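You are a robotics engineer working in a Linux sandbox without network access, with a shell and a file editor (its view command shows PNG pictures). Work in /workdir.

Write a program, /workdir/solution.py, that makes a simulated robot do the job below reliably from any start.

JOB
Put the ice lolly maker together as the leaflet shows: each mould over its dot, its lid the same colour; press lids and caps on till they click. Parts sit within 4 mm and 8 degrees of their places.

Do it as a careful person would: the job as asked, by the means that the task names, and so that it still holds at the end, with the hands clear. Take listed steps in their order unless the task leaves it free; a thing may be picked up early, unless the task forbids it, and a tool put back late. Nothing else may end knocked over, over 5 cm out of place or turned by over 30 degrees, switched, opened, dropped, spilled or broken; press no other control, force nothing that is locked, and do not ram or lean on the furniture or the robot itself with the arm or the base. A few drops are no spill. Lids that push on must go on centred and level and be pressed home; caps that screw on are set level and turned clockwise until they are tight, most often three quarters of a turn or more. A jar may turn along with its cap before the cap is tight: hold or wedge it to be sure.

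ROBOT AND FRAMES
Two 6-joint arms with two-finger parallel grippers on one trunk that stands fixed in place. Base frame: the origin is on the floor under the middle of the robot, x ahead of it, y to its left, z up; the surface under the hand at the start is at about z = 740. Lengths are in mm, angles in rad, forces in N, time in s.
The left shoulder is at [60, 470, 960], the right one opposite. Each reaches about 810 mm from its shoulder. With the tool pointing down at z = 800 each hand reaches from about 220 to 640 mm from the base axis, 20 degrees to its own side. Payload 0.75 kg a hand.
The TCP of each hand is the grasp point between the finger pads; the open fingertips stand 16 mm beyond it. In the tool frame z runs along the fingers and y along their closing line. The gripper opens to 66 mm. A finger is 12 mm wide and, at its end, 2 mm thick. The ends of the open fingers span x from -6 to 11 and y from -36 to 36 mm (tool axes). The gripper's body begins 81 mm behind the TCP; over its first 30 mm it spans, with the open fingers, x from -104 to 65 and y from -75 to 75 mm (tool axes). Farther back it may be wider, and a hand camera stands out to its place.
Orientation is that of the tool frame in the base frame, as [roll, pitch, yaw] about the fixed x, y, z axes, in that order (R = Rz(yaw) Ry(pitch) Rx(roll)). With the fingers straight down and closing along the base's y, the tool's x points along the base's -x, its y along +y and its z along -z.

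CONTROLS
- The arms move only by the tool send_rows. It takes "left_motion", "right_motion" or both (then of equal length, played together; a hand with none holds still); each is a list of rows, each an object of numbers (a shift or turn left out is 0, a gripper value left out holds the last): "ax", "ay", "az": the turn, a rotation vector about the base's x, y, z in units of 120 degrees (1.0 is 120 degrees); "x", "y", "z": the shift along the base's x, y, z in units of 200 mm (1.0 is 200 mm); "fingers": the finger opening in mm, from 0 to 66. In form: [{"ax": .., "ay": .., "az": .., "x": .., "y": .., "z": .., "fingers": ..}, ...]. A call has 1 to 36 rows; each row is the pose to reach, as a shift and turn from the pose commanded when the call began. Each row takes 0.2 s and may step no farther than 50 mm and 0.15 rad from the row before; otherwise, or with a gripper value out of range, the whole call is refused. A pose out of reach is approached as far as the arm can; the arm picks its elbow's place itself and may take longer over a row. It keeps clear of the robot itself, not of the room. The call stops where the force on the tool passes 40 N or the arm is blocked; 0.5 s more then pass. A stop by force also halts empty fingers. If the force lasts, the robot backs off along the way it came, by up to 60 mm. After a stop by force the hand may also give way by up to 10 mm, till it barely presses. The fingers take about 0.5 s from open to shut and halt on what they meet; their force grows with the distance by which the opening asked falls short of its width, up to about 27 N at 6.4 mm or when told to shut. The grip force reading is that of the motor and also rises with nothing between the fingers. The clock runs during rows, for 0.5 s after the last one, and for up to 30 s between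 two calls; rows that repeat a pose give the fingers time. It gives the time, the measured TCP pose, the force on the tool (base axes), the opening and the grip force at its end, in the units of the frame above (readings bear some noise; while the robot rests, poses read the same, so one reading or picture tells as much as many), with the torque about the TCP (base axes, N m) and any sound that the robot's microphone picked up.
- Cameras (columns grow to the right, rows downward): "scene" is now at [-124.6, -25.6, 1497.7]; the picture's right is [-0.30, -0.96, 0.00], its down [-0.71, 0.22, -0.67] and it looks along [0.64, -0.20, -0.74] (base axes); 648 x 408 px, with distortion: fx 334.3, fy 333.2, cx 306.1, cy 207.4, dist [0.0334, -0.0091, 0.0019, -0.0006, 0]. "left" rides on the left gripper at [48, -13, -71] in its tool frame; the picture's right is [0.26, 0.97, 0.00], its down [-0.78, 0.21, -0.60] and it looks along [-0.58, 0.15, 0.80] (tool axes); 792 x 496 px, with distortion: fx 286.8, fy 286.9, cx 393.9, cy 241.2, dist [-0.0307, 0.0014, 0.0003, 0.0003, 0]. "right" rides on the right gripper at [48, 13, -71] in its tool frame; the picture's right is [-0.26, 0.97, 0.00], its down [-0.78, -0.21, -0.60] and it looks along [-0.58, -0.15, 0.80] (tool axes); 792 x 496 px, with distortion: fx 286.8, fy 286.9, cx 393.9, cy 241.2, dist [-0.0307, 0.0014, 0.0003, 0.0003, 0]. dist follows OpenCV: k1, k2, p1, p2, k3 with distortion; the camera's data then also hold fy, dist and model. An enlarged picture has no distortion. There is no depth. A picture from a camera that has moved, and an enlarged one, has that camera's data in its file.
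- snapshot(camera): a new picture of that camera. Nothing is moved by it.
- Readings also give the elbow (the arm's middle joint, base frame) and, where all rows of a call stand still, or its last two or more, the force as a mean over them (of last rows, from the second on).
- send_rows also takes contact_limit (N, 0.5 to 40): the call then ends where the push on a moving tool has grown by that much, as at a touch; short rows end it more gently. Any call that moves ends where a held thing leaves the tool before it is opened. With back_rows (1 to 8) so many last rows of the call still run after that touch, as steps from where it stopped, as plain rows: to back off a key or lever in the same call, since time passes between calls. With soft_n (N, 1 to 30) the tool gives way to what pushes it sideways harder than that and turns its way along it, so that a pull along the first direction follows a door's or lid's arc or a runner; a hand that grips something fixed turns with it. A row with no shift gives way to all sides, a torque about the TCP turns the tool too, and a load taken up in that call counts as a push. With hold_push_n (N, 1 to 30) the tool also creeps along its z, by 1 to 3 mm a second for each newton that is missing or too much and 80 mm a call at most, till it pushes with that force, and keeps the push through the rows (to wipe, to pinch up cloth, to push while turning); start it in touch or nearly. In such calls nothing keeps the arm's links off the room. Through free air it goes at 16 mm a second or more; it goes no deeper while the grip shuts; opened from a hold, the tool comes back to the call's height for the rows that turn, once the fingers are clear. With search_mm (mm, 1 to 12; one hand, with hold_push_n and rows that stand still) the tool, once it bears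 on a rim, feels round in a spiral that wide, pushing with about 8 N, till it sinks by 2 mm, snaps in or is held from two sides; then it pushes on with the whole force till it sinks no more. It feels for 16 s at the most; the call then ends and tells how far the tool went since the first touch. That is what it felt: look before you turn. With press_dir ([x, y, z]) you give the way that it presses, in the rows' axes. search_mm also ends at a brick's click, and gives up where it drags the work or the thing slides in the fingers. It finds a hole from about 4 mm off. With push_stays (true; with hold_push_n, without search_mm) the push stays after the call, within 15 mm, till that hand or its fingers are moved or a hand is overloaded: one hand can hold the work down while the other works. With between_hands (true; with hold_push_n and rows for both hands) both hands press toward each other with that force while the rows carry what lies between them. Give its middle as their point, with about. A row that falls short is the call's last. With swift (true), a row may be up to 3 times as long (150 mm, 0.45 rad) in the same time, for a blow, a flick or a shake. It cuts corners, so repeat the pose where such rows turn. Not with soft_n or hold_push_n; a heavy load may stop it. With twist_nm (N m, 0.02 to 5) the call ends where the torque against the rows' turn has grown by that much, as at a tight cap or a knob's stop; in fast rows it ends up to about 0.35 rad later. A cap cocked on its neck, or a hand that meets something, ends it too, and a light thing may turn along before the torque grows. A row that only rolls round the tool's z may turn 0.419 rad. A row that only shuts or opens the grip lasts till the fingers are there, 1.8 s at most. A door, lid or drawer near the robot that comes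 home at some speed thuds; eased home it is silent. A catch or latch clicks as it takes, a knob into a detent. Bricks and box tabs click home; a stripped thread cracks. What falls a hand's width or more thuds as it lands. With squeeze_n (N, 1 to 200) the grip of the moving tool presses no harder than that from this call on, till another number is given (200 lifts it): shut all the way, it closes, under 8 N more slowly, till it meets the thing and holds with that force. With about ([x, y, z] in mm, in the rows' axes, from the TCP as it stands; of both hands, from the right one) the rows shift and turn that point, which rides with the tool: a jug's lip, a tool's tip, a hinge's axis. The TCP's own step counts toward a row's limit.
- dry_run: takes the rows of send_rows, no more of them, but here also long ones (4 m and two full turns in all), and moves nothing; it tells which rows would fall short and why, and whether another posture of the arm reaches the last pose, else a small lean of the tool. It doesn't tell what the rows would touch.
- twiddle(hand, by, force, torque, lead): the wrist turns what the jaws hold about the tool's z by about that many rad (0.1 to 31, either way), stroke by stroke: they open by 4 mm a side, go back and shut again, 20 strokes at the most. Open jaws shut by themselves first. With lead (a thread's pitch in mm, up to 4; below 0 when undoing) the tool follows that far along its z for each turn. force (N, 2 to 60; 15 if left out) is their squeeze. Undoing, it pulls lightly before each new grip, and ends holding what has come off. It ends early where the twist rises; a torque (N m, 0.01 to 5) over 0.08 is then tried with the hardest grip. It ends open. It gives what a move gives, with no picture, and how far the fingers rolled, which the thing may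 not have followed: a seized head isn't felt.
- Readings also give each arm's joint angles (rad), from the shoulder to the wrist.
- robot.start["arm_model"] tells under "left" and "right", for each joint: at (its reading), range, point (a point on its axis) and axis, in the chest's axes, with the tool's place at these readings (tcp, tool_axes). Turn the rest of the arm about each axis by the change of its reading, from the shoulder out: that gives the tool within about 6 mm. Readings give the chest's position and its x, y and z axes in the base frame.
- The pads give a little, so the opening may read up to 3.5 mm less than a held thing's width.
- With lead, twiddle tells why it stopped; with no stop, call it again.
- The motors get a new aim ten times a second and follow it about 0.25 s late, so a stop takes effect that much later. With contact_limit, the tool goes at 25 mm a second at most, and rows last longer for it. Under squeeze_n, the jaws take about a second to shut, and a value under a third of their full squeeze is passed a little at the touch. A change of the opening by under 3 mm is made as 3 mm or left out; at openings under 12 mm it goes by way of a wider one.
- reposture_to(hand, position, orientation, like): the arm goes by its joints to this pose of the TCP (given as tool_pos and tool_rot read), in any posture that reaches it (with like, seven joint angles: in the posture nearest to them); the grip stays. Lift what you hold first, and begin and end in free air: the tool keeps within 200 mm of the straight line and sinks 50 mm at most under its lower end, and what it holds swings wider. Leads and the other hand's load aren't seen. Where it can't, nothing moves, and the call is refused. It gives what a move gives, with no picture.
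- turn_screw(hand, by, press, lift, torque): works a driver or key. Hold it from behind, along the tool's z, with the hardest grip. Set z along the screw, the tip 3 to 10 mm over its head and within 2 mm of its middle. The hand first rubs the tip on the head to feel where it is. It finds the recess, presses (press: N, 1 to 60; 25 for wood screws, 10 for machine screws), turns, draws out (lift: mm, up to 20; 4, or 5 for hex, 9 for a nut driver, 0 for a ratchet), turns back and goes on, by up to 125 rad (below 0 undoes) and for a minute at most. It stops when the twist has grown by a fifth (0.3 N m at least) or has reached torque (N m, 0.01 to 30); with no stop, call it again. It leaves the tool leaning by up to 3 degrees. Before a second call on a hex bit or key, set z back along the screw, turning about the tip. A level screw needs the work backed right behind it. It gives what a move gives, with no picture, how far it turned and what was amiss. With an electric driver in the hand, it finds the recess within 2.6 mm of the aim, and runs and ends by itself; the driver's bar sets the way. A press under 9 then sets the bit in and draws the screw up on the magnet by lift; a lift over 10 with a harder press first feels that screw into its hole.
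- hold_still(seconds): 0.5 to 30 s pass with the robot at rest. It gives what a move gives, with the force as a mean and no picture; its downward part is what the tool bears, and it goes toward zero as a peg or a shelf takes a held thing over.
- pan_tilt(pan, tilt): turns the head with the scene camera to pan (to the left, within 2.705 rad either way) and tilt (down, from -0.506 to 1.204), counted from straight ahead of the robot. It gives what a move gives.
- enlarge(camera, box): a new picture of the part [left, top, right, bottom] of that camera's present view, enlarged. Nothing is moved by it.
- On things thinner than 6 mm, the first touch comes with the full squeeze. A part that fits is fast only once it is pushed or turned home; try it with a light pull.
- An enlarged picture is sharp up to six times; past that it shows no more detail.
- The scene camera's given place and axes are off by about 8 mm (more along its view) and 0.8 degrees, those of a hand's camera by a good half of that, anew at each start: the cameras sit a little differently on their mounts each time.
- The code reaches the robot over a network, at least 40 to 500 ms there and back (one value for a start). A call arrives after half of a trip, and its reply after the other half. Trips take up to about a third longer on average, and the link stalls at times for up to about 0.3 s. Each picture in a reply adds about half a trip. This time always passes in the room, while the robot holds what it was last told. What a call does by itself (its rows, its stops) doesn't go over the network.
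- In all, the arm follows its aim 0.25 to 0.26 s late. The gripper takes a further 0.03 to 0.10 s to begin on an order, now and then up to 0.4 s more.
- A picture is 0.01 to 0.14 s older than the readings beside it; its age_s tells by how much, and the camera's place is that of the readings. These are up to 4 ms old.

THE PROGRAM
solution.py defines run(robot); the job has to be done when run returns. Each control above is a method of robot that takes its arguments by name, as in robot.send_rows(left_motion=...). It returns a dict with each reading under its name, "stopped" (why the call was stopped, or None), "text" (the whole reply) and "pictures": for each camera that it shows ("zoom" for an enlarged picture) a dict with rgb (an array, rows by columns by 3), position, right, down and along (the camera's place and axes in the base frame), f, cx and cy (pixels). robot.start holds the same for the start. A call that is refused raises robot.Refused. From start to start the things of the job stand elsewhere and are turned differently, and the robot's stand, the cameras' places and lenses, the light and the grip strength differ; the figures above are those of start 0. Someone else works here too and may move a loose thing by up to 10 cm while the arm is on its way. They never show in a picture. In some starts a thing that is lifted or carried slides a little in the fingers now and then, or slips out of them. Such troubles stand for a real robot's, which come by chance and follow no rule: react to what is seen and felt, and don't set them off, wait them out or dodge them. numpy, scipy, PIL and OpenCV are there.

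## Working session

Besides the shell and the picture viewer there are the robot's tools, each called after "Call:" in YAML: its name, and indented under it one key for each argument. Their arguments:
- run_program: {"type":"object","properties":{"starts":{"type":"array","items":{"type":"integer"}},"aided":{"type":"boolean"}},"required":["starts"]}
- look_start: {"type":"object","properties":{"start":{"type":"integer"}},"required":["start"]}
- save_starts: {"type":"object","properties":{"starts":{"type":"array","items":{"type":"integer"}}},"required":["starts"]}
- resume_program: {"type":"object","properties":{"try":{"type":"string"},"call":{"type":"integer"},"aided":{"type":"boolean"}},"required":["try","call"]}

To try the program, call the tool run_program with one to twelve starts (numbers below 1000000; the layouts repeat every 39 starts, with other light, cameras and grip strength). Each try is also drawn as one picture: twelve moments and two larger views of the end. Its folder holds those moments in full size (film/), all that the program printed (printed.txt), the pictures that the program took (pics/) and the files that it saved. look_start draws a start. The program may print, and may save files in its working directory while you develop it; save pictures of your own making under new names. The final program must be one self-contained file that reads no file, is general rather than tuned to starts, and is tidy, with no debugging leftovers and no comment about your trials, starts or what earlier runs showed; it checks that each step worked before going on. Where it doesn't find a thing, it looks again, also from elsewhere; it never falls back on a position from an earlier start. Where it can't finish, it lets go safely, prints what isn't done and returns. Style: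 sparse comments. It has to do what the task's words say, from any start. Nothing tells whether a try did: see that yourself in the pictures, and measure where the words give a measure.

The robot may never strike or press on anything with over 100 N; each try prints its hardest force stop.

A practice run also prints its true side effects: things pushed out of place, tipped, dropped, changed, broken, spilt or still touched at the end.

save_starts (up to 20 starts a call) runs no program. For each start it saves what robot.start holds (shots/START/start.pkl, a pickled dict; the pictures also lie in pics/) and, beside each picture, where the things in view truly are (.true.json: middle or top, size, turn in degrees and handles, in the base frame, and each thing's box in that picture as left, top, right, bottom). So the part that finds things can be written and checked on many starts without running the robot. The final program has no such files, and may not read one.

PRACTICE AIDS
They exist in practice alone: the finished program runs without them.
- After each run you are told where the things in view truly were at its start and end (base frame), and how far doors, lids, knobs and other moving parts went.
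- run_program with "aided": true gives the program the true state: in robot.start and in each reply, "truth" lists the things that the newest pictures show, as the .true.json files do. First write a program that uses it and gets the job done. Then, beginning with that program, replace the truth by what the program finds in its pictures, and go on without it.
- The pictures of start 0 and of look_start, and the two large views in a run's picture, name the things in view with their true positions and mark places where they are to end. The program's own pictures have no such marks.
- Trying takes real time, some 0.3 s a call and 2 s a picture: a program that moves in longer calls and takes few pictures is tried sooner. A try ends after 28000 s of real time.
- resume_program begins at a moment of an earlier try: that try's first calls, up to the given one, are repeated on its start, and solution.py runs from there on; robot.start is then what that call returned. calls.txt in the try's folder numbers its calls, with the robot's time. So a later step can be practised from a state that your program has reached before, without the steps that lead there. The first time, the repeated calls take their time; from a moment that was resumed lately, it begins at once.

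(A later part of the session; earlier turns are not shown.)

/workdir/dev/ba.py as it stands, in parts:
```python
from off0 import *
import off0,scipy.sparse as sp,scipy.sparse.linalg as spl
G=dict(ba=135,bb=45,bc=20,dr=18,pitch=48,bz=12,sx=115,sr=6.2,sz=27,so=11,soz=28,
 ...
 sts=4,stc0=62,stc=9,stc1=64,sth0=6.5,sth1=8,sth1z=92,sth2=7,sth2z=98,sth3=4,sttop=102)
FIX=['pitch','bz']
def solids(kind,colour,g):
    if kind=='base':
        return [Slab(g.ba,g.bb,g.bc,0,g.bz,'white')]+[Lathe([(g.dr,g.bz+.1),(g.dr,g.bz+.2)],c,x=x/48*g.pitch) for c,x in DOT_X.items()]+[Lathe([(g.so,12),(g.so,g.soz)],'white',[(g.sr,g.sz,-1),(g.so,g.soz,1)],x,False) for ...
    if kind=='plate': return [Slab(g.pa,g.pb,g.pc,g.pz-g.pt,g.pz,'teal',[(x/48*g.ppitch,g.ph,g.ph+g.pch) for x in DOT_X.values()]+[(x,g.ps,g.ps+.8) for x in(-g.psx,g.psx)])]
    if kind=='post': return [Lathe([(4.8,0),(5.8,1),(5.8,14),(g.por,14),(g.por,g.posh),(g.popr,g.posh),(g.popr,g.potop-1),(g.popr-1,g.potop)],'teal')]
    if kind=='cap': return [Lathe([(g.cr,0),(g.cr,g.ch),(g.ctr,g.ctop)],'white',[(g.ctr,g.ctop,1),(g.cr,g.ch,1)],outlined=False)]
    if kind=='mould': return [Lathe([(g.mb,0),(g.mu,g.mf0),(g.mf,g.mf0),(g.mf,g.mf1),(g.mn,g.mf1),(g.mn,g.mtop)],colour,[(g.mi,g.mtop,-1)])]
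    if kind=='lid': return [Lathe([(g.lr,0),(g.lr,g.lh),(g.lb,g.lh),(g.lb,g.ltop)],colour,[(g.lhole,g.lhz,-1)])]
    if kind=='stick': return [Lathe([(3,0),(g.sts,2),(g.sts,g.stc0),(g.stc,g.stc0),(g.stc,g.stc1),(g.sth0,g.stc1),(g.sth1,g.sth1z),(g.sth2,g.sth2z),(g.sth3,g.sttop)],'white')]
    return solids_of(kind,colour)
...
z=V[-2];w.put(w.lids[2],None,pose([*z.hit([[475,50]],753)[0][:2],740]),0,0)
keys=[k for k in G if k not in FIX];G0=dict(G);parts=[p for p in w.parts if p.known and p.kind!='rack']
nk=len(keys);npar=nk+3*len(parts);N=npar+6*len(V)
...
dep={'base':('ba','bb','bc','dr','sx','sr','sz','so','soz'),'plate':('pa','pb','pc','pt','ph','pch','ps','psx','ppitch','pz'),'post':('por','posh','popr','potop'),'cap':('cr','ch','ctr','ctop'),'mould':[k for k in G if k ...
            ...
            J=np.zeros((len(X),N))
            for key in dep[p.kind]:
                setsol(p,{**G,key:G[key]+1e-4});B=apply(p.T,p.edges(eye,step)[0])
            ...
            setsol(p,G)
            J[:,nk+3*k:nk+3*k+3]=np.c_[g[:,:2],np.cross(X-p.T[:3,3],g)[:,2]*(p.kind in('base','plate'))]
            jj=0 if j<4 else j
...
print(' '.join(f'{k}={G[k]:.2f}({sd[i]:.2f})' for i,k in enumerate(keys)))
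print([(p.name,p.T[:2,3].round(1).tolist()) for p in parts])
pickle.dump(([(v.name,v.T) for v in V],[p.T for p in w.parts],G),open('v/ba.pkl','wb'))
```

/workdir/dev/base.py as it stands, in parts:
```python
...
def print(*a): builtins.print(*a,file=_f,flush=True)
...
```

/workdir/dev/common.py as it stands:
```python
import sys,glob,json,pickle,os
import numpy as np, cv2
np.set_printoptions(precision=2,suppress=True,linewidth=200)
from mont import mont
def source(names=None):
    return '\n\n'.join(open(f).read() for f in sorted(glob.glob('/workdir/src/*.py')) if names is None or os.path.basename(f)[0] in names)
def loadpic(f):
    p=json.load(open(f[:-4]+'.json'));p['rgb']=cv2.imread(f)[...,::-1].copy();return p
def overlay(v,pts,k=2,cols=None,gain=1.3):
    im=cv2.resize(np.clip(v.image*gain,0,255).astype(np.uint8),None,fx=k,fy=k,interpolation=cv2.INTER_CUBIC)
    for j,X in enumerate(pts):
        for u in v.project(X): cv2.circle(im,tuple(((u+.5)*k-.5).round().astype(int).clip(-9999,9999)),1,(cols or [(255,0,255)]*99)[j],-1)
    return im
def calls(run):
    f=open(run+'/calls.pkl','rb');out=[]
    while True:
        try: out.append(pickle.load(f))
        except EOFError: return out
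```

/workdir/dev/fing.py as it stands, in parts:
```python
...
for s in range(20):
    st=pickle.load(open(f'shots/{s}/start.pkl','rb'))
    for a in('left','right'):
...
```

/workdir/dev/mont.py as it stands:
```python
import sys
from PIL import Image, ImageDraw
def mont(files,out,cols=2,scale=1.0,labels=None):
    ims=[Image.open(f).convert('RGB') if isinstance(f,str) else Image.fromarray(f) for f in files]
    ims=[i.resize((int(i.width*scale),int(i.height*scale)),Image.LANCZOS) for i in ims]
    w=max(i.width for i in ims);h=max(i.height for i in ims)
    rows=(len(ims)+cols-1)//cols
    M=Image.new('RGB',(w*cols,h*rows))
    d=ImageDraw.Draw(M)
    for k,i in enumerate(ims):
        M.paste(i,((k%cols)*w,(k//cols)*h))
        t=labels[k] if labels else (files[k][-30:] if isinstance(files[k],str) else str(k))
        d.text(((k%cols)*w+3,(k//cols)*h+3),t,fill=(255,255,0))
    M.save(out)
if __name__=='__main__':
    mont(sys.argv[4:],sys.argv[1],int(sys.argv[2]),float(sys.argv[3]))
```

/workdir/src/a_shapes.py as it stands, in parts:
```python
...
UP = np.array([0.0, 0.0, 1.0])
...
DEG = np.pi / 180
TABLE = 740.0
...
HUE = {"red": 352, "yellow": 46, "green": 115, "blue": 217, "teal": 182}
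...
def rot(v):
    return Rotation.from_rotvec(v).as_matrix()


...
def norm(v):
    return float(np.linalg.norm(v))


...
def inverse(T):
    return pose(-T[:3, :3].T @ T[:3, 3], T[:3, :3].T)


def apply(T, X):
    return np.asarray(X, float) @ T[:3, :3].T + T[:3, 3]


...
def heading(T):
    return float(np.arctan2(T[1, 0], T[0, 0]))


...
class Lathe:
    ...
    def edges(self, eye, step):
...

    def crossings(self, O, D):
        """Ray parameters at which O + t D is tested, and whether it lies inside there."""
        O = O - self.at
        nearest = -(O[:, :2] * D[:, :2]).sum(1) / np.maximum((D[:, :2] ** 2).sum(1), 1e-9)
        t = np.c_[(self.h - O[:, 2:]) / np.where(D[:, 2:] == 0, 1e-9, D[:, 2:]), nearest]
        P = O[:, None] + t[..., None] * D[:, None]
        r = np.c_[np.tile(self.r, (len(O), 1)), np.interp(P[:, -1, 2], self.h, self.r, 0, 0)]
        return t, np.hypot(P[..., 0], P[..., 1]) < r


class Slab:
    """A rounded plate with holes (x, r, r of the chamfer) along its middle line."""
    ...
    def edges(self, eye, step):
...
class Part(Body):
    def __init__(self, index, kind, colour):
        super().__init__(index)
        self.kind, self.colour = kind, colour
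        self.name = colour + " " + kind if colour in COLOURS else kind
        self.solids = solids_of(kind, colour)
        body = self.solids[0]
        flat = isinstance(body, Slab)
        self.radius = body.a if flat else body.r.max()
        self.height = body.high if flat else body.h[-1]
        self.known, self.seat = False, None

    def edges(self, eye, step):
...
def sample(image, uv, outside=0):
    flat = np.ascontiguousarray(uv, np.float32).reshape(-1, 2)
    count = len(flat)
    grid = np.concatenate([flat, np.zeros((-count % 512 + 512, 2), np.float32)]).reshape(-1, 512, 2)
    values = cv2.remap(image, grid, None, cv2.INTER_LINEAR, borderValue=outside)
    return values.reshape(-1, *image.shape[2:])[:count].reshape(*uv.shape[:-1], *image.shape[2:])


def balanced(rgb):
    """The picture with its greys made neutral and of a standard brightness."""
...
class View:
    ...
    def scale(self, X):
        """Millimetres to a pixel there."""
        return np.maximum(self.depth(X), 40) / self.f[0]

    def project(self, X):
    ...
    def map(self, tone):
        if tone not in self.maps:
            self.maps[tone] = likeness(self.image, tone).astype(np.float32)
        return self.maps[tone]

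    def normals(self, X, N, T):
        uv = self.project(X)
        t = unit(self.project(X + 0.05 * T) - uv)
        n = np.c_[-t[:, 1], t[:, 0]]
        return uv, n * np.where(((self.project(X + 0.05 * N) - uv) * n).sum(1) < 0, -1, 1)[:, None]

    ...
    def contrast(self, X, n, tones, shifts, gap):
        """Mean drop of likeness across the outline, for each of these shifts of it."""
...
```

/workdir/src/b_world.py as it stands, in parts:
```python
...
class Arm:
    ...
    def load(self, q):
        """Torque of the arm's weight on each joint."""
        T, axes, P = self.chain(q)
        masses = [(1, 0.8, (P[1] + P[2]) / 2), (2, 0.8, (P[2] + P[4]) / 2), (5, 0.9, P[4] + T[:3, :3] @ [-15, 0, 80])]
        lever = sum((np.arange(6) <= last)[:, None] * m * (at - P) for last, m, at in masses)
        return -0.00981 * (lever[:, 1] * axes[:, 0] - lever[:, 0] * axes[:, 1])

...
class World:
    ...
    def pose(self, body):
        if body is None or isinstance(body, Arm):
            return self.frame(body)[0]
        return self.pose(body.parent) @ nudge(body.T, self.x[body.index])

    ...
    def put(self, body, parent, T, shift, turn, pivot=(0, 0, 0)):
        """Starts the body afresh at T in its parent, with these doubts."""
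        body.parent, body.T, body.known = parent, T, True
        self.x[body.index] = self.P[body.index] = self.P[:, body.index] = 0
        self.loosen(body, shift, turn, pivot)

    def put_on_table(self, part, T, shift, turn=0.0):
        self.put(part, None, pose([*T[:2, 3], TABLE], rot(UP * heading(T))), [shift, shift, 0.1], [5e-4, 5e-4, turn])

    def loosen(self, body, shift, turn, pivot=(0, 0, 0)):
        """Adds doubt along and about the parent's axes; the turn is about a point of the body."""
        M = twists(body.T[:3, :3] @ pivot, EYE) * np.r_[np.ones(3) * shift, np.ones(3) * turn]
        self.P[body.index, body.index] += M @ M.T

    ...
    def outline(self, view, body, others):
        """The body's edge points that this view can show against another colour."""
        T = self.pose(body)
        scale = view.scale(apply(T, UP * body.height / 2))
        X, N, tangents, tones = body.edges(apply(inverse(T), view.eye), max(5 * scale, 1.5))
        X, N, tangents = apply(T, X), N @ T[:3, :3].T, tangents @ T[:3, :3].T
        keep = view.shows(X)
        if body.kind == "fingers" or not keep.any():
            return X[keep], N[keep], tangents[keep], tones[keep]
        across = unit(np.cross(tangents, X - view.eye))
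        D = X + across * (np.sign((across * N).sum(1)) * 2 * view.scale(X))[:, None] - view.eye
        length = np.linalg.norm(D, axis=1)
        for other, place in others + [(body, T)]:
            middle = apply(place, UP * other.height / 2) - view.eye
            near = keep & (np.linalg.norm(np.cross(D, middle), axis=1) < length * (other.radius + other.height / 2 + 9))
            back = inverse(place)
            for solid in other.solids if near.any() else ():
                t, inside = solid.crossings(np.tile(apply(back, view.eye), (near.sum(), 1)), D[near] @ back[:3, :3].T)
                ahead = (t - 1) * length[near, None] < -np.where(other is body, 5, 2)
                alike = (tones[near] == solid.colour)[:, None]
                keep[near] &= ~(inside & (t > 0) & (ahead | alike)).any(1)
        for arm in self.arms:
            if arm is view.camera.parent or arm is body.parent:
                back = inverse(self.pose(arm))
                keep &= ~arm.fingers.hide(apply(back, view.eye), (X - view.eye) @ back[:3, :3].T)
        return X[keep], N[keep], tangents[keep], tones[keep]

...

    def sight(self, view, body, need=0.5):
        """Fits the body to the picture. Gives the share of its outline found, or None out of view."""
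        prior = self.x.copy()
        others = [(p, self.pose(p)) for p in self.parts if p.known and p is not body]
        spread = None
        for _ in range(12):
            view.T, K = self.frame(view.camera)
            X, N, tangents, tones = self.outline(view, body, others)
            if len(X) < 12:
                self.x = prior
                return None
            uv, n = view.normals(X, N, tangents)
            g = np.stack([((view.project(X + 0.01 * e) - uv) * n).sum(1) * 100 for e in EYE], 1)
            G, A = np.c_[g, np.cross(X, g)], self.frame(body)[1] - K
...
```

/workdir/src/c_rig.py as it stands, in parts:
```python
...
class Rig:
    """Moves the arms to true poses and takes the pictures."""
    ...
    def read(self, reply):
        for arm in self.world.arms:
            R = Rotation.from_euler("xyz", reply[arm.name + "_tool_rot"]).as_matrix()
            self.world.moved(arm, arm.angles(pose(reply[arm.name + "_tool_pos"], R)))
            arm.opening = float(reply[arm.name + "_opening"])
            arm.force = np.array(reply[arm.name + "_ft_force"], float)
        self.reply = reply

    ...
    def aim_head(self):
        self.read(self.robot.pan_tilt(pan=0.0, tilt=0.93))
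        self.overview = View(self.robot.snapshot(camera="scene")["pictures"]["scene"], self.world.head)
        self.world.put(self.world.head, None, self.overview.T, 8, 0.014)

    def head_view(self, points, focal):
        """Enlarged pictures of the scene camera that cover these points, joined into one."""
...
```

```bash
cd /workdir && python3 - <<'E'
s=open('src/b_world.py').read()
s=s.replace('''    def sight(self, view, body, need=0.5):''','''    def sight(self, view, body, need=0.5, spread=None):''').replace('''        spread = None
        for _ in range(12):''','''        for _ in range(12):''')
i=s.index('    def put_on_table');j=s.index('    def loosen')
s=s[:i]+'''    def set_down(self, part, T, shift, turn=0.02):
        """Starts the part afresh, upright at T."""
        turn *= part.flat
        self.put(part, None, pose(T[:3, 3], rot(UP * heading(T))), [shift, shift, 0.3], [0.002, 0.002, turn])

'''+s[j:]
s+='''
    def candidates(self, view, part, area):
        """Upright poses in that area at which the part's outline suits the picture, best first."""
        view.T = self.pose(view.camera)
        step, cell = (4.0, 100) if part.flat else (2.5, 50)
        grid = np.mgrid[area[0]:area[1]:step, area[2]:area[3]:step].reshape(2, -1).T
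        grid = np.c_[grid, np.full(len(grid), part.rest)]
        tone = np.maximum(view.map("yellow"), view.map("green")) if part is self.base else view.map(part.colour)
        around = int({"base": 50, "plate": 24}.get(part.kind, 4) / view.scale(grid.mean(0)))
        tone = cv2.dilate((tone > 0.4).astype(np.float32), np.ones((around, around)))
        grid = grid[sample(tone, view.project(grid + UP * 0.7 * part.height)) > 0.5]
        cells = np.unique(grid[:, :2] // cell, axis=0, return_inverse=True)[1].ravel()
        found = []
        for k, yaw in itertools.product(set(cells), np.arange(0, {"base": 360, "plate": 180}.get(part.kind, 1), 4)):
            places = grid[cells == k]
            T = pose(places.mean(0), rot(UP * yaw * DEG))
            X, N, tangents, tones = part.edges(apply(inverse(T), view.eye), 12 if part.flat else 4)
            some = slice(None, None, len(X) // 50 + 1)
            X, N, tangents = apply(T, X[some]), N[some] @ T[:3, :3].T, tangents[some] @ T[:3, :3].T
            score = view.contrast(X, view.normals(X, N, tangents)[1], tones[some], places - T[:3, 3],
                                  step / view.scale(T[:3, 3]) * (1.2 if part.flat else 0.8))
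            for j in np.argsort(-score)[:1 if part.flat else 20]:
                found.append((score[j], pose(places[j], T[:3, :3])))
        others = [(p, self.pose(p)) for p in self.parts if p.known and p is not part and p.parent is None]
        best = []
        for score, T in sorted(found, key=lambda f: -f[0]):
            clear = all(norm((T - B)[:2, 3]) > 15 for _, B in best) and score > 0.15
            if clear and all(p.distance(apply(inverse(B), T[:3, 3])[None] * [1, 1, 0] + UP * 3)[0] > 8
                             for p, B in others if p is not self.rack):
                best.append((score, T))
            if len(best) == 6:
                break
        return best

    def find(self, view, part, area):
        """Looks for the part anywhere in the area (x from, x to, y from, y to)."""
        part.known = False
        x, P, tried = self.x, self.P, []
        for score, T in self.candidates(view, part, area):
            self.x, self.P = x.copy(), P.copy()
            self.set_down(part, T, 40, 0.1)
            share = self.sight(view, part, 0.55, 8 if part.flat else 3.5) or 0
            if share >= 0.55:
                tried.append((share + 0.5 * score, part.T, self.x, self.P))
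        self.x, self.P, part.known = x, P, bool(tried)
        if tried:
            _, part.T, self.x, self.P = max(tried, key=lambda t: t[0])
        return part.known
'''
open('src/b_world.py','w').write(s)
s=open('src/a_shapes.py').read()
s=s.replace('''        flat = isinstance(body, Slab)
        self.radius = body.a if flat else body.r.max()
        self.height = body.high if flat else body.h[-1]
        self.known, self.seat = False, None
''','''        self.flat = isinstance(body, Slab)
        self.radius = body.a if self.flat else body.r.max()
        self.height = body.high if self.flat else body.h[-1]
        self.rest = TABLE + {"plate": 14, "post": 9, "stick": 4}.get(kind, 0)
        self.known, self.fitted = False, False

    def distance(self, X):
        return np.min([solid.distance(X) for solid in self.solids], axis=0)
''')
s=s.replace('''    def crossings(self, O, D):
        """Ray parameters''','''    def distance(self, X):
        """Roughly how far these points lie outside."""
        r, h = np.hypot(X[..., 0] - self.at[0], X[..., 1]), X[..., 2]
        tops = [np.hypot(np.maximum(r - a, 0), np.maximum(h - b, 0)) for a, b in zip(self.r, self.h)]
        return np.min(tops, axis=0)

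    def crossings(self, O, D):
        """Ray parameters''')
s=s.replace('''    def crossings(self, O, D):
        heights =''','''    def distance(self, X):
        beyond = np.maximum(np.abs(X[..., :2]) - [self.a - self.corner, self.b - self.corner], 0)
        return np.hypot(np.maximum(np.linalg.norm(beyond, axis=-1) - self.corner, 0), np.maximum(X[..., 2] - self.high, 0))

    def crossings(self, O, D):
        heights =''')
open('src/a_shapes.py','w').write(s)
E
cat >> dev/common.py <<'E'
class Replay:
    """Gives back a run's recorded replies."""
    class Refused(Exception): pass
    def __init__(s,run,skip=0):
        s.run=run;s.C=calls(run);s.n=0;s.files=sorted(glob.glob(run+'/pics/*.png'),key=lambda f:int(os.path.basename(f).split('_')[0]));s.k=3
        s.start=s.C[0][3]
        for c,p in s.start['pictures'].items(): p['rgb']=cv2.imread(glob.glob(f'{run}/pics/000_{c}.png')[0])[...,::-1].copy()
        s.last=s.start
    def __getattr__(s,name):
        def call(**k):
            s.n+=1
            if s.n>=len(s.C): raise KeyboardInterrupt('end of record')
            n,nm,kk,r=s.C[s.n]
            if nm!=name: raise KeyboardInterrupt(f'diverged at {n}: {nm} vs {name}')
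            for c,p in (r.get('pictures') or {}).items():
                f=s.files[s.k];s.k+=1;assert c in f,(c,f);r=dict(r,pictures={c:dict(p,rgb=cv2.imread(f)[...,::-1].copy())});s.file=f
            s.last=r;return r
        return call
E
cat > dev/t_find.py <<'E'
from common import *
import time
exec(source('abc'))
AREA=(215,760,-520,400)
ims=[]
for run in sys.argv[1:]:
    r=Replay(run);w=World();rig=Rig(r,w)
    while r.C[r.n+1][1]!='pan_tilt': r.n+=1
    rig.aim_head();v=rig.head_view([[x,y,z] for x in(215,760) for y in(-520,400) for z in(740,850)],1300)
    S=w.sight
    def sight(view,body,*a):
        s=S(view,body,*a);print('' if s is None else f'{s:.2f}@{w.pose(body)[:2,3].round().astype(int)}',end=' ');return s
    w.sight=sight
    C=w.candidates
    def cand(*a):
        c=C(*a);print([round(float(s),2) for s,T in c],end=' ');return c
    w.candidates=cand
    for p in w.moulds+w.posts+[w.base,w.plate]+w.lids+w.sticks+w.caps:
        t=time.time();print(p.name,end=' ');ok=w.find(v,p,AREA);print('->',ok,w.pose(p)[:2,3].round(),round(time.time()-t,1))
    v.T=w.pose(w.head);others=[(p,w.pose(p)) for p in w.parts if p.known]
    ims.append(overlay(v,[w.outline(v,p,[o for o in others if o[0] is not p])[0] for p in w.parts if p.known],1)[100:,250:1550])
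mont(ims,'v/a.png',1)
E
python3 dev/t_find.py runs/007_start9 runs/007_start3
```

```text
red mould [0.82, 0.39, 0.35, 0.3, 0.27, 0.26] 0.98@[486 233] 0.23@[520 395] 0.26@[ 462 -325] 0.76@[484 233] 0.23@[490 380] 0.13@[612 -32] -> True [486. 233.] 0.3
yellow mould [0.78, 0.34, 0.32, 0.32, 0.25, 0.21] 0.89@[306 170] 0.25@[ 358 -262] 0.28@[290 160] 0.19@[435 390] 0.10@[610 -65] 0.15@[412 375] -> True [306. 170.] 0.2
green mould [0.83, 0.39, 0.27, 0.23, 0.21, 0.19] 0.92@[280 276] 0.24@[ 265 -192] 0.18@[ 618 -110] 0.11@[385 -18] 0.16@[615 -95] 0.15@[300 288] -> True [280. 276.] 0.1
blue mould [0.76, 0.43, 0.29, 0.2, 0.19, 0.19] 0.93@[285  85] 0.25@[ 258 -265] 0.19@[ 618 -142] 0.46@[378 -65] 0.11@[588  80] 0.20@[300  88] -> True [285.  85.] 0.1
post [0.51, 0.5, 0.49, 0.35, 0.32, 0.28] 0.62@[ 547 -195] 0.80@[ 498 -191] 0.56@[ 507 -194] 0.40@[ 568 -200] 0.47@[ 480 -188] 0.40@[ 530 -192] -> True [ 498. -191.] 0.2
post [0.51, 0.35, 0.32, 0.27, 0.27, 0.27] 0.82@[ 547 -195] 0.46@[ 568 -200] 0.51@[ 480 -188] 0.54@[ 515 -198] 0.59@[ 538 -193] 0.11@[510 -40] -> True [ 547. -195.] 0.1
base [1.0, 0.47, 0.45, 0.34, 0.33, 0.32] 0.99@[431  -2] 0.25@[451  -4] 0.32@[427 -52] 0.12@[315 328] 0.08@[651  84] 0.07@[395 -12] -> True [431.  -2.] 7.4
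plate [0.89, 0.54, 0.41, 0.4, 0.36, 0.33] 0.99@[544   7] 0.63@[545 -42] 0.48@[547 104] 0.38@[ 679 -132] 0.32@[675 -36] 0.34@[671 -56] -> True [544.   7.] 1.6
red lid [0.92, 0.44, 0.4, 0.39, 0.35, 0.28] 1.00@[ 523 -353] 0.80@[548 257] 0.23@[680 -40] 0.70@[556 260] 0.23@[690 -52] 0.41@[522 240] -> True [ 523. -353.] 0.1
yellow lid [0.91, 0.38, 0.33, 0.31, 0.31, 0.28] 0.98@[ 408 -289] 0.71@[350 188] 0.22@[682 -75] 0.15@[692 -88] 0.33@[335 185] 0.08@[348 172] -> True [ 408. -289.] 0.1
green lid [0.79, 0.66, 0.38, 0.32, 0.27, 0.26] 0.98@[ 302 -212] 0.70@[323 305] 0.40@[312 292] 0.30@[ 685 -118] 0.20@[690 110] 0.06@[295 298] -> True [ 302. -212.] 0.1
blue lid [0.85, 0.45, 0.36, 0.31, 0.26, 0.2] 0.96@[ 293 -292] 0.88@[325  93] 0.24@[ 688 -142] 0.21@[ 698 -155] 0.24@[670  88] 0.13@[638  92] -> True [ 293. -292.] 0.1
stick [0.36, 0.31, 0.3, 0.28, 0.28, 0.26] 0.37@[ 525 -248] 0.17@[ 375 -165] 0.14@[282 -68] 0.25@[ 362 -118] 0.09@[355  82] 0.21@[ 522 -295] -> False [ 522. -295.] 0.1
stick [0.36, 0.31, 0.3, 0.28, 0.28, 0.26] 0.37@[ 525 -248] 0.17@[ 375 -165] 0.14@[282 -68] 0.25@[ 362 -118] 0.09@[355  82] 0.21@[ 522 -295] -> False [ 522. -295.] 0.1
stick [0.36, 0.31, 0.3, 0.28, 0.28, 0.26] 0.37@[ 525 -248] 0.17@[ 375 -165] 0.14@[282 -68] 0.25@[ 362 -118] 0.09@[355  82] 0.21@[ 522 -295] -> False [ 522. -295.] 0.1
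stick [0.36, 0.31, 0.3, 0.28, 0.28, 0.26] 0.37@[ 525 -248] 0.17@[ 375 -165] 0.14@[282 -68] 0.25@[ 362 -118] 0.09@[355  82] 0.21@[ 522 -295] -> False [ 522. -295.] 0.1
cap [0.87, 0.86, 0.51, 0.41, 0.32, 0.31] 0.81@[318 -74] 0.97@[ 418 -179] 0.53@[ 578 -268] 0.47@[ 572 -320] 0.38@[ 630 -322] 0.34@[ 635 -272] -> True [ 418. -179.] 0.1
cap [0.87, 0.51, 0.41, 0.32, 0.32, 0.21] 0.81@[318 -74] 0.53@[ 578 -268] 0.47@[ 572 -320] 0.38@[ 635 -272] 0.41@[ 630 -322] 0.17@[ 298 -385] -> True [318. -74.] 0.1
red mould [0.83, 0.34, 0.33, 0.32, 0.32, 0.28] 0.89@[426  93] 0.15@[578 300] 0.21@[ 330 -382] 0.27@[585 380] 0.26@[410  85] 0.28@[548 288] -> True [426.  93.] 0.2
yellow mould [0.81, 0.35, 0.33, 0.28, 0.27, 0.27] 0.92@[696  72] 0.89@[699  73] 0.27@[508 385] 0.15@[472 288] 0.24@[500 302] 0.18@[ 685 -268] -> True [696.  72.] 0.1
green mould [0.85, 0.32, 0.26, 0.26, 0.26, 0.25] 0.90@[691 205] 0.37@[708 210] 0.17@[ 682 -300] 0.14@[658 195] 0.14@[ 685 -285] 0.17@[470 365] -> True [691. 205.] 0.1
blue mould [0.85, 0.48, 0.31, 0.3, 0.27, 0.24] 0.89@[548 194] 0.25@[ 342 -115] 0.72@[551 195] 0.23@[530 185] 0.20@[ 678 -330] 0.14@[ 680 -315] -> True [548. 194.] 0.1
post [0.61, 0.52, 0.52, 0.5, 0.37, 0.32] 0.83@[ 511 -294] 0.59@[ 561 -289] 0.54@[ 525 -300] 0.34@[ 575 -292] 0.25@[ 592 -300] 0.35@[ 540 -308] -> True [ 511. -294.] 0.1
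post [0.57, 0.48, 0.43, 0.35, 0.29, 0.24] 0.59@[ 560 -289] 0.34@[ 578 -295] 0.50@[ 530 -302] 0.54@[ 495 -288] 0.27@[ 592 -302] 0.20@[555 -50] -> True [ 560. -289.] 0.1
base [1.0, 0.5, 0.41, 0.38, 0.37, 0.36] 0.99@[ 496 -117] 0.22@[ 511 -120] 0.22@[499 -96] 0.31@[495 -76] 0.11@[ 527 -124] 0.10@[447 328] -> True [ 496. -117.] 7.3
plate [0.9, 0.41, 0.38, 0.35, 0.35, 0.34] 0.96@[ 608 -102] 0.39@[ 739 -336] 0.47@[ 607 -204] 0.64@[605 -53] 0.46@[599  -8] 0.37@[ 751 -284] -> True [ 608. -102.] 1.5
red lid [0.82, 0.45, 0.4, 0.4, 0.34, 0.29] 0.96@[ 372 -420] 0.40@[645 330] 0.39@[612 318] 0.93@[478 102] 0.20@[370 308] 0.32@[592 392] -> True [ 372. -420.] 0.1
yellow lid [0.84, 0.55, 0.36, 0.34, 0.31, 0.29] 0.81@[ 628 -450] 0.60@[561 331] 0.15@[ 755 -280] 0.42@[532 318] 0.21@[432 318] 0.29@[730  80] -> True [ 628. -450.] 0.1
green lid [0.53, 0.4, 0.36, 0.31, 0.29, 0.29] 0.61@[ 501 -440] 0.19@[ 752 -312]  0.46@[532 398] 0.19@[440 378] 0.32@[ 755 -328] -> True [ 501. -440.] 0.1
blue lid [0.82, 0.42, 0.41, 0.33, 0.26, 0.26] 1.00@[ 385 -126] 0.68@[618 215] 0.80@[610 212] 0.28@[ 752 -362] 0.26@[ 750 -348] 0.36@[582 208] -> True [ 385. -126.] 0.1
stick [0.34, 0.32, 0.31, 0.3, 0.27, 0.27] 0.13@[ 595 -400] 0.35@[522 325] 0.24@[ 280 -110] 0.20@[ 340 -202] 0.18@[ 410 -142] 0.24@[ 410 -218] -> False [ 410. -218.] 0.1
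stick [0.34, 0.32, 0.31, 0.3, 0.27, 0.27] 0.13@[ 595 -400] 0.35@[522 325] 0.24@[ 280 -110] 0.20@[ 340 -202] 0.18@[ 410 -142] 0.24@[ 410 -218] -> False [ 410. -218.] 0.1
stick [0.34, 0.32, 0.31, 0.3, 0.27, 0.27] 0.13@[ 595 -400] 0.35@[522 325] 0.24@[ 280 -110] 0.20@[ 340 -202] 0.18@[ 410 -142] 0.24@[ 410 -218] -> False [ 410. -218.] 0.1
stick [0.34, 0.32, 0.31, 0.3, 0.27, 0.27] 0.13@[ 595 -400] 0.35@[522 325] 0.24@[ 280 -110] 0.20@[ 340 -202] 0.18@[ 410 -142] 0.24@[ 410 -218] -> False [ 410. -218.] 0.1
cap [0.84, 0.83, 0.54, 0.45, 0.45, 0.3] 0.91@[ 310 -118] 0.91@[ 378 -220] 0.54@[ 658 -378] 0.43@[ 660 -430] 0.38@[ 602 -435] 0.45@[ 602 -382] -> True [ 310. -118.] 0.1
cap [0.83, 0.54, 0.45, 0.44, 0.3, 0.25] 0.91@[ 378 -220] 0.54@[ 658 -378] 0.46@[ 660 -430] 0.38@[ 602 -435] 0.45@[ 602 -382] 0.24@[580 350] -> True [ 378. -220.] 0.1
```

View /workdir/v/a.png

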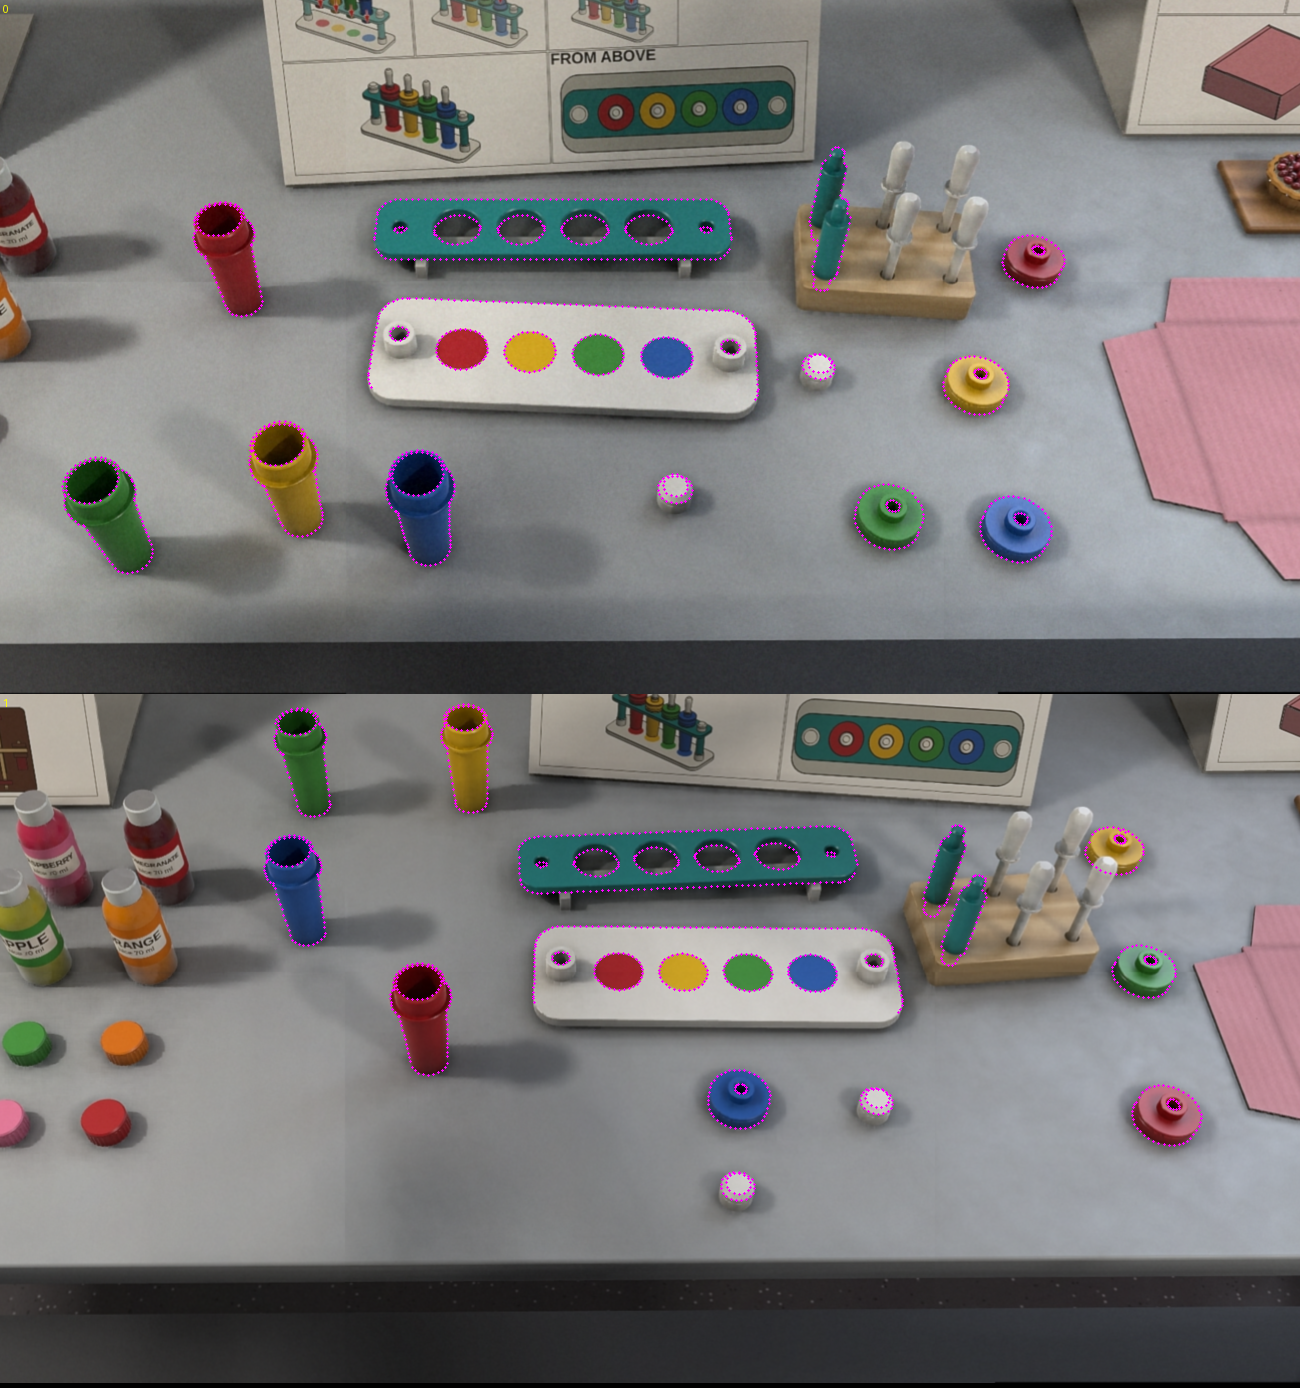

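```bash
cd /workdir && cat > dev/hues.py <<'E'
from common import *
exec(source('abc'))
R={}
for s in range(20):
    st=pickle.load(open(f'shots/{s}/start.pkl','rb'));tr=json.load(open(f'shots/{s}/pics/000_scene.true.json'))['things']
    for cam in('scene','left','right'):
        im=balanced(st['pictures'][cam]['rgb'])+4;t=im.sum(-1);a=(im[...,0]-.5*(im[...,1]+im[...,2]))/t;b=.866*(im[...,1]-im[...,2])/t
        ch=np.hypot(a,b);h=np.degrees(np.arctan2(b,a))
        for th in json.load(open(f'shots/{s}/pics/000_{cam}.true.json'))['things']:
            c=th['name'].split()[0];c={'mould':'teal','stand':'teal'}.get(c,c)
            if c not in HUE or 'box' not in th: continue
            x0,y0,x1,y1=np.clip(th['box'],0,999).astype(int);sl=np.s_[y0:y1,x0:x1];d=(h[sl]-HUE[c]+180)%360-180
            m=(np.abs(d)<40)&(ch[sl]>.06)&(t[sl]>120)
            if m.size>60 and m.mean()>.35: R.setdefault(th['name'].replace('lolly ',''),[]).append((np.median(d[m]),np.percentile(ch[sl][m],60)))
for k,v in R.items(): v=np.array(v);print(k,len(v),'dhue',np.percentile(v[:,0],[0,10,50,90,100]).round(),'chroma',np.percentile(v[:,1],[0,10,50,100]))
im=pickle.load(open('runs/007_start3/mosaic.pkl','rb'))['image'].astype(float)+4
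for n,(x,y) in dict(glid=(1385,385),glid2=(1410,385),table=(1400,430),wood=(1240,355),wood2=(1260,375),pink=(1650,450),green=(550,170)).items():
    p=im[y-2:y+3,x-2:x+3].mean((0,1));t=p.sum();a=(p[0]-.5*(p[1]+p[2]))/t;b=.866*(p[1]-p[2])/t;print(n,p,np.hypot(a,b).round(3),np.degrees(np.arctan2(b,a)).round())
E
python3 dev/hues.py
python3 - <<'E'
s=open('/workdir/dev/ba.py').read()
s=s.replace("from off0 import *","from off0 import *\nHUE['wood']=34").replace("G=dict(","G=dict(ra=63,rb=41,rc=5,rh=24,").replace("    if kind=='plate':","    if kind=='rack': return [Slab(g.ra,g.rb,g.rc,0,g.rh,'wood')]\n    if kind=='plate':").replace("p.known and p.kind!='rack'","p.known").replace("dep={","dep={'rack':('ra','rb','rc','rh'),").replace("p.kind in('base','plate'))]","p.flat)]").replace("FIX=['pitch','bz']","FIX=['pitch','bz','ctr','ctop','lb','ltop']").replace("for key in dep[p.kind]:","for key in [k for k in dep[p.kind] if k in keys]:").replace("p.T[:2,3].round(1).tolist())","p.T[:2,3].round(1).tolist(),round(heading(p.T)/DEG,1))")
open('/workdir/dev/ba.py','w').write(s)
s=open('/workdir/src/b_world.py').read()
s=s.replace("ahead = (t - 1) * length[near, None] < -np.where(other is body, 5, 2)","ahead = (t - 1) * length[near, None] < -np.where(other is body, 5, 2)")
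E
python3 dev/ba.py | tail -2
```

```text
mould plate 45 dhue [-4. -4. -3. -1.  5.] chroma [0.12 0.2  0.24 0.27]
stand post 75 dhue [-12.  -8.  -5.  -3.  -2.] chroma [0.16 0.17 0.2  0.26]
red mould 49 dhue [6. 6. 7. 8. 8.] chroma [0.16 0.32 0.36 0.45]
yellow mould 48 dhue [-4. -4. -2. -2. -1.] chroma [0.22 0.28 0.32 0.4 ]
green mould 46 dhue [-2. -1.  1.  2.  4.] chroma [0.18 0.2  0.22 0.26]
blue mould 44 dhue [1. 2. 3. 4. 4.] chroma [0.24 0.25 0.27 0.32]
red mould lid 41 dhue [-7.  0.  6.  7. 10.] chroma [0.11 0.17 0.34 0.49]
yellow mould lid 42 dhue [-6. -5. -3. -2. -1.] chroma [0.15 0.18 0.27 0.39]
glid [ 78.52 119.08  85.64] 0.132 129.0
glid2 [ 98.92 134.96 112.92] 0.091 143.0
table [127.24 131.   136.64] 0.021 -143.0
wood [105.36  93.    75.76] 0.094 35.0
wood2 [89.76 74.72 53.76] 0.143 35.0
pink [155.64 113.96 124.04] 0.096 -13.0
green [36.52 68.64 32.24] 0.251 114.0
ra=61.67(0.06) rb=41.84(0.06) rc=6.45(0.16) rh=25.67(0.09) ba=134.77(0.03) bb=44.69(0.01) bc=20.43(0.07) dr=17.88(0.01) sx=115.00(0.02) sr=6.17(0.01) sz=26.79(0.03) so=10.78(0.02) soz=27.82(0.03) pa=132.63(0.04) pb=27.58(0.03) pc=16.02(0.12) pt=6.75(0.06) ph=17.69(0.03) pch=0.83(0.06) ps=5.46(0.05) psx=114.94(0.10) ppitch=48.01(0.02) pz=7.00(0.06) por=8.82(0.02) posh=71.67(0.08) popr=4.83(0.03) potop=87.70(0.07) cr=11.01(0.01) ch=13.74(0.04) mb=13.16(0.02) mu=17.07(0.02) mf0=69.91(0.05) mf=20.29(0.01) mf1=72.73(0.05) mn=16.72(0.01) mtop=87.76(0.03) mi=14.89(0.01) lr=20.87(0.01) lh=11.45(0.05) lhole=4.13(0.02) lhz=18.33(0.04) sts=3.94(0.04) stc0=62.57(0.17) stc=9.04(0.05) stc1=64.46(0.15) sth0=6.08(0.14) sth1=8.05(0.06) sth1z=93.79(0.52) sth2=7.04(0.13) sth2z=98.89(0.25) sth3=3.88(0.51) sttop=101.99(0.34)
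[('base', [404.2, -16.1], -83.6), ('plate', [535.3, -10.5], -85.1), ('rack', [463.9, -292.4], -97.4), ('post', [444.8, -244.7], 0.0), ('post', [494.4, -251.2], 0.0), ('cap', [307.3, -61.8], 0.0), ('cap', [258.0, 150.4], 0.0), ('red mould', [439.1, 203.1], 0.0), ('yellow mould', [298.3, 43.6], 0.0), ('green mould', [512.7, 207.3], 0.0), ('blue mould', [306.8, 220.2], 0.0), ('red lid', [277.8, -341.7], 0.0), ('yellow lid', [594.2, -358.4], 0.0), ('green lid', [363.1, -246.7], 0.0), ('blue lid', [296.6, -112.6], 0.0), ('stick', [439.0, -289.4], 0.0), ('stick', [433.3, -333.9], 0.0), ('stick', [488.6, -295.7], 0.0), ('stick', [482.8, -340.3], 0.0)]
```

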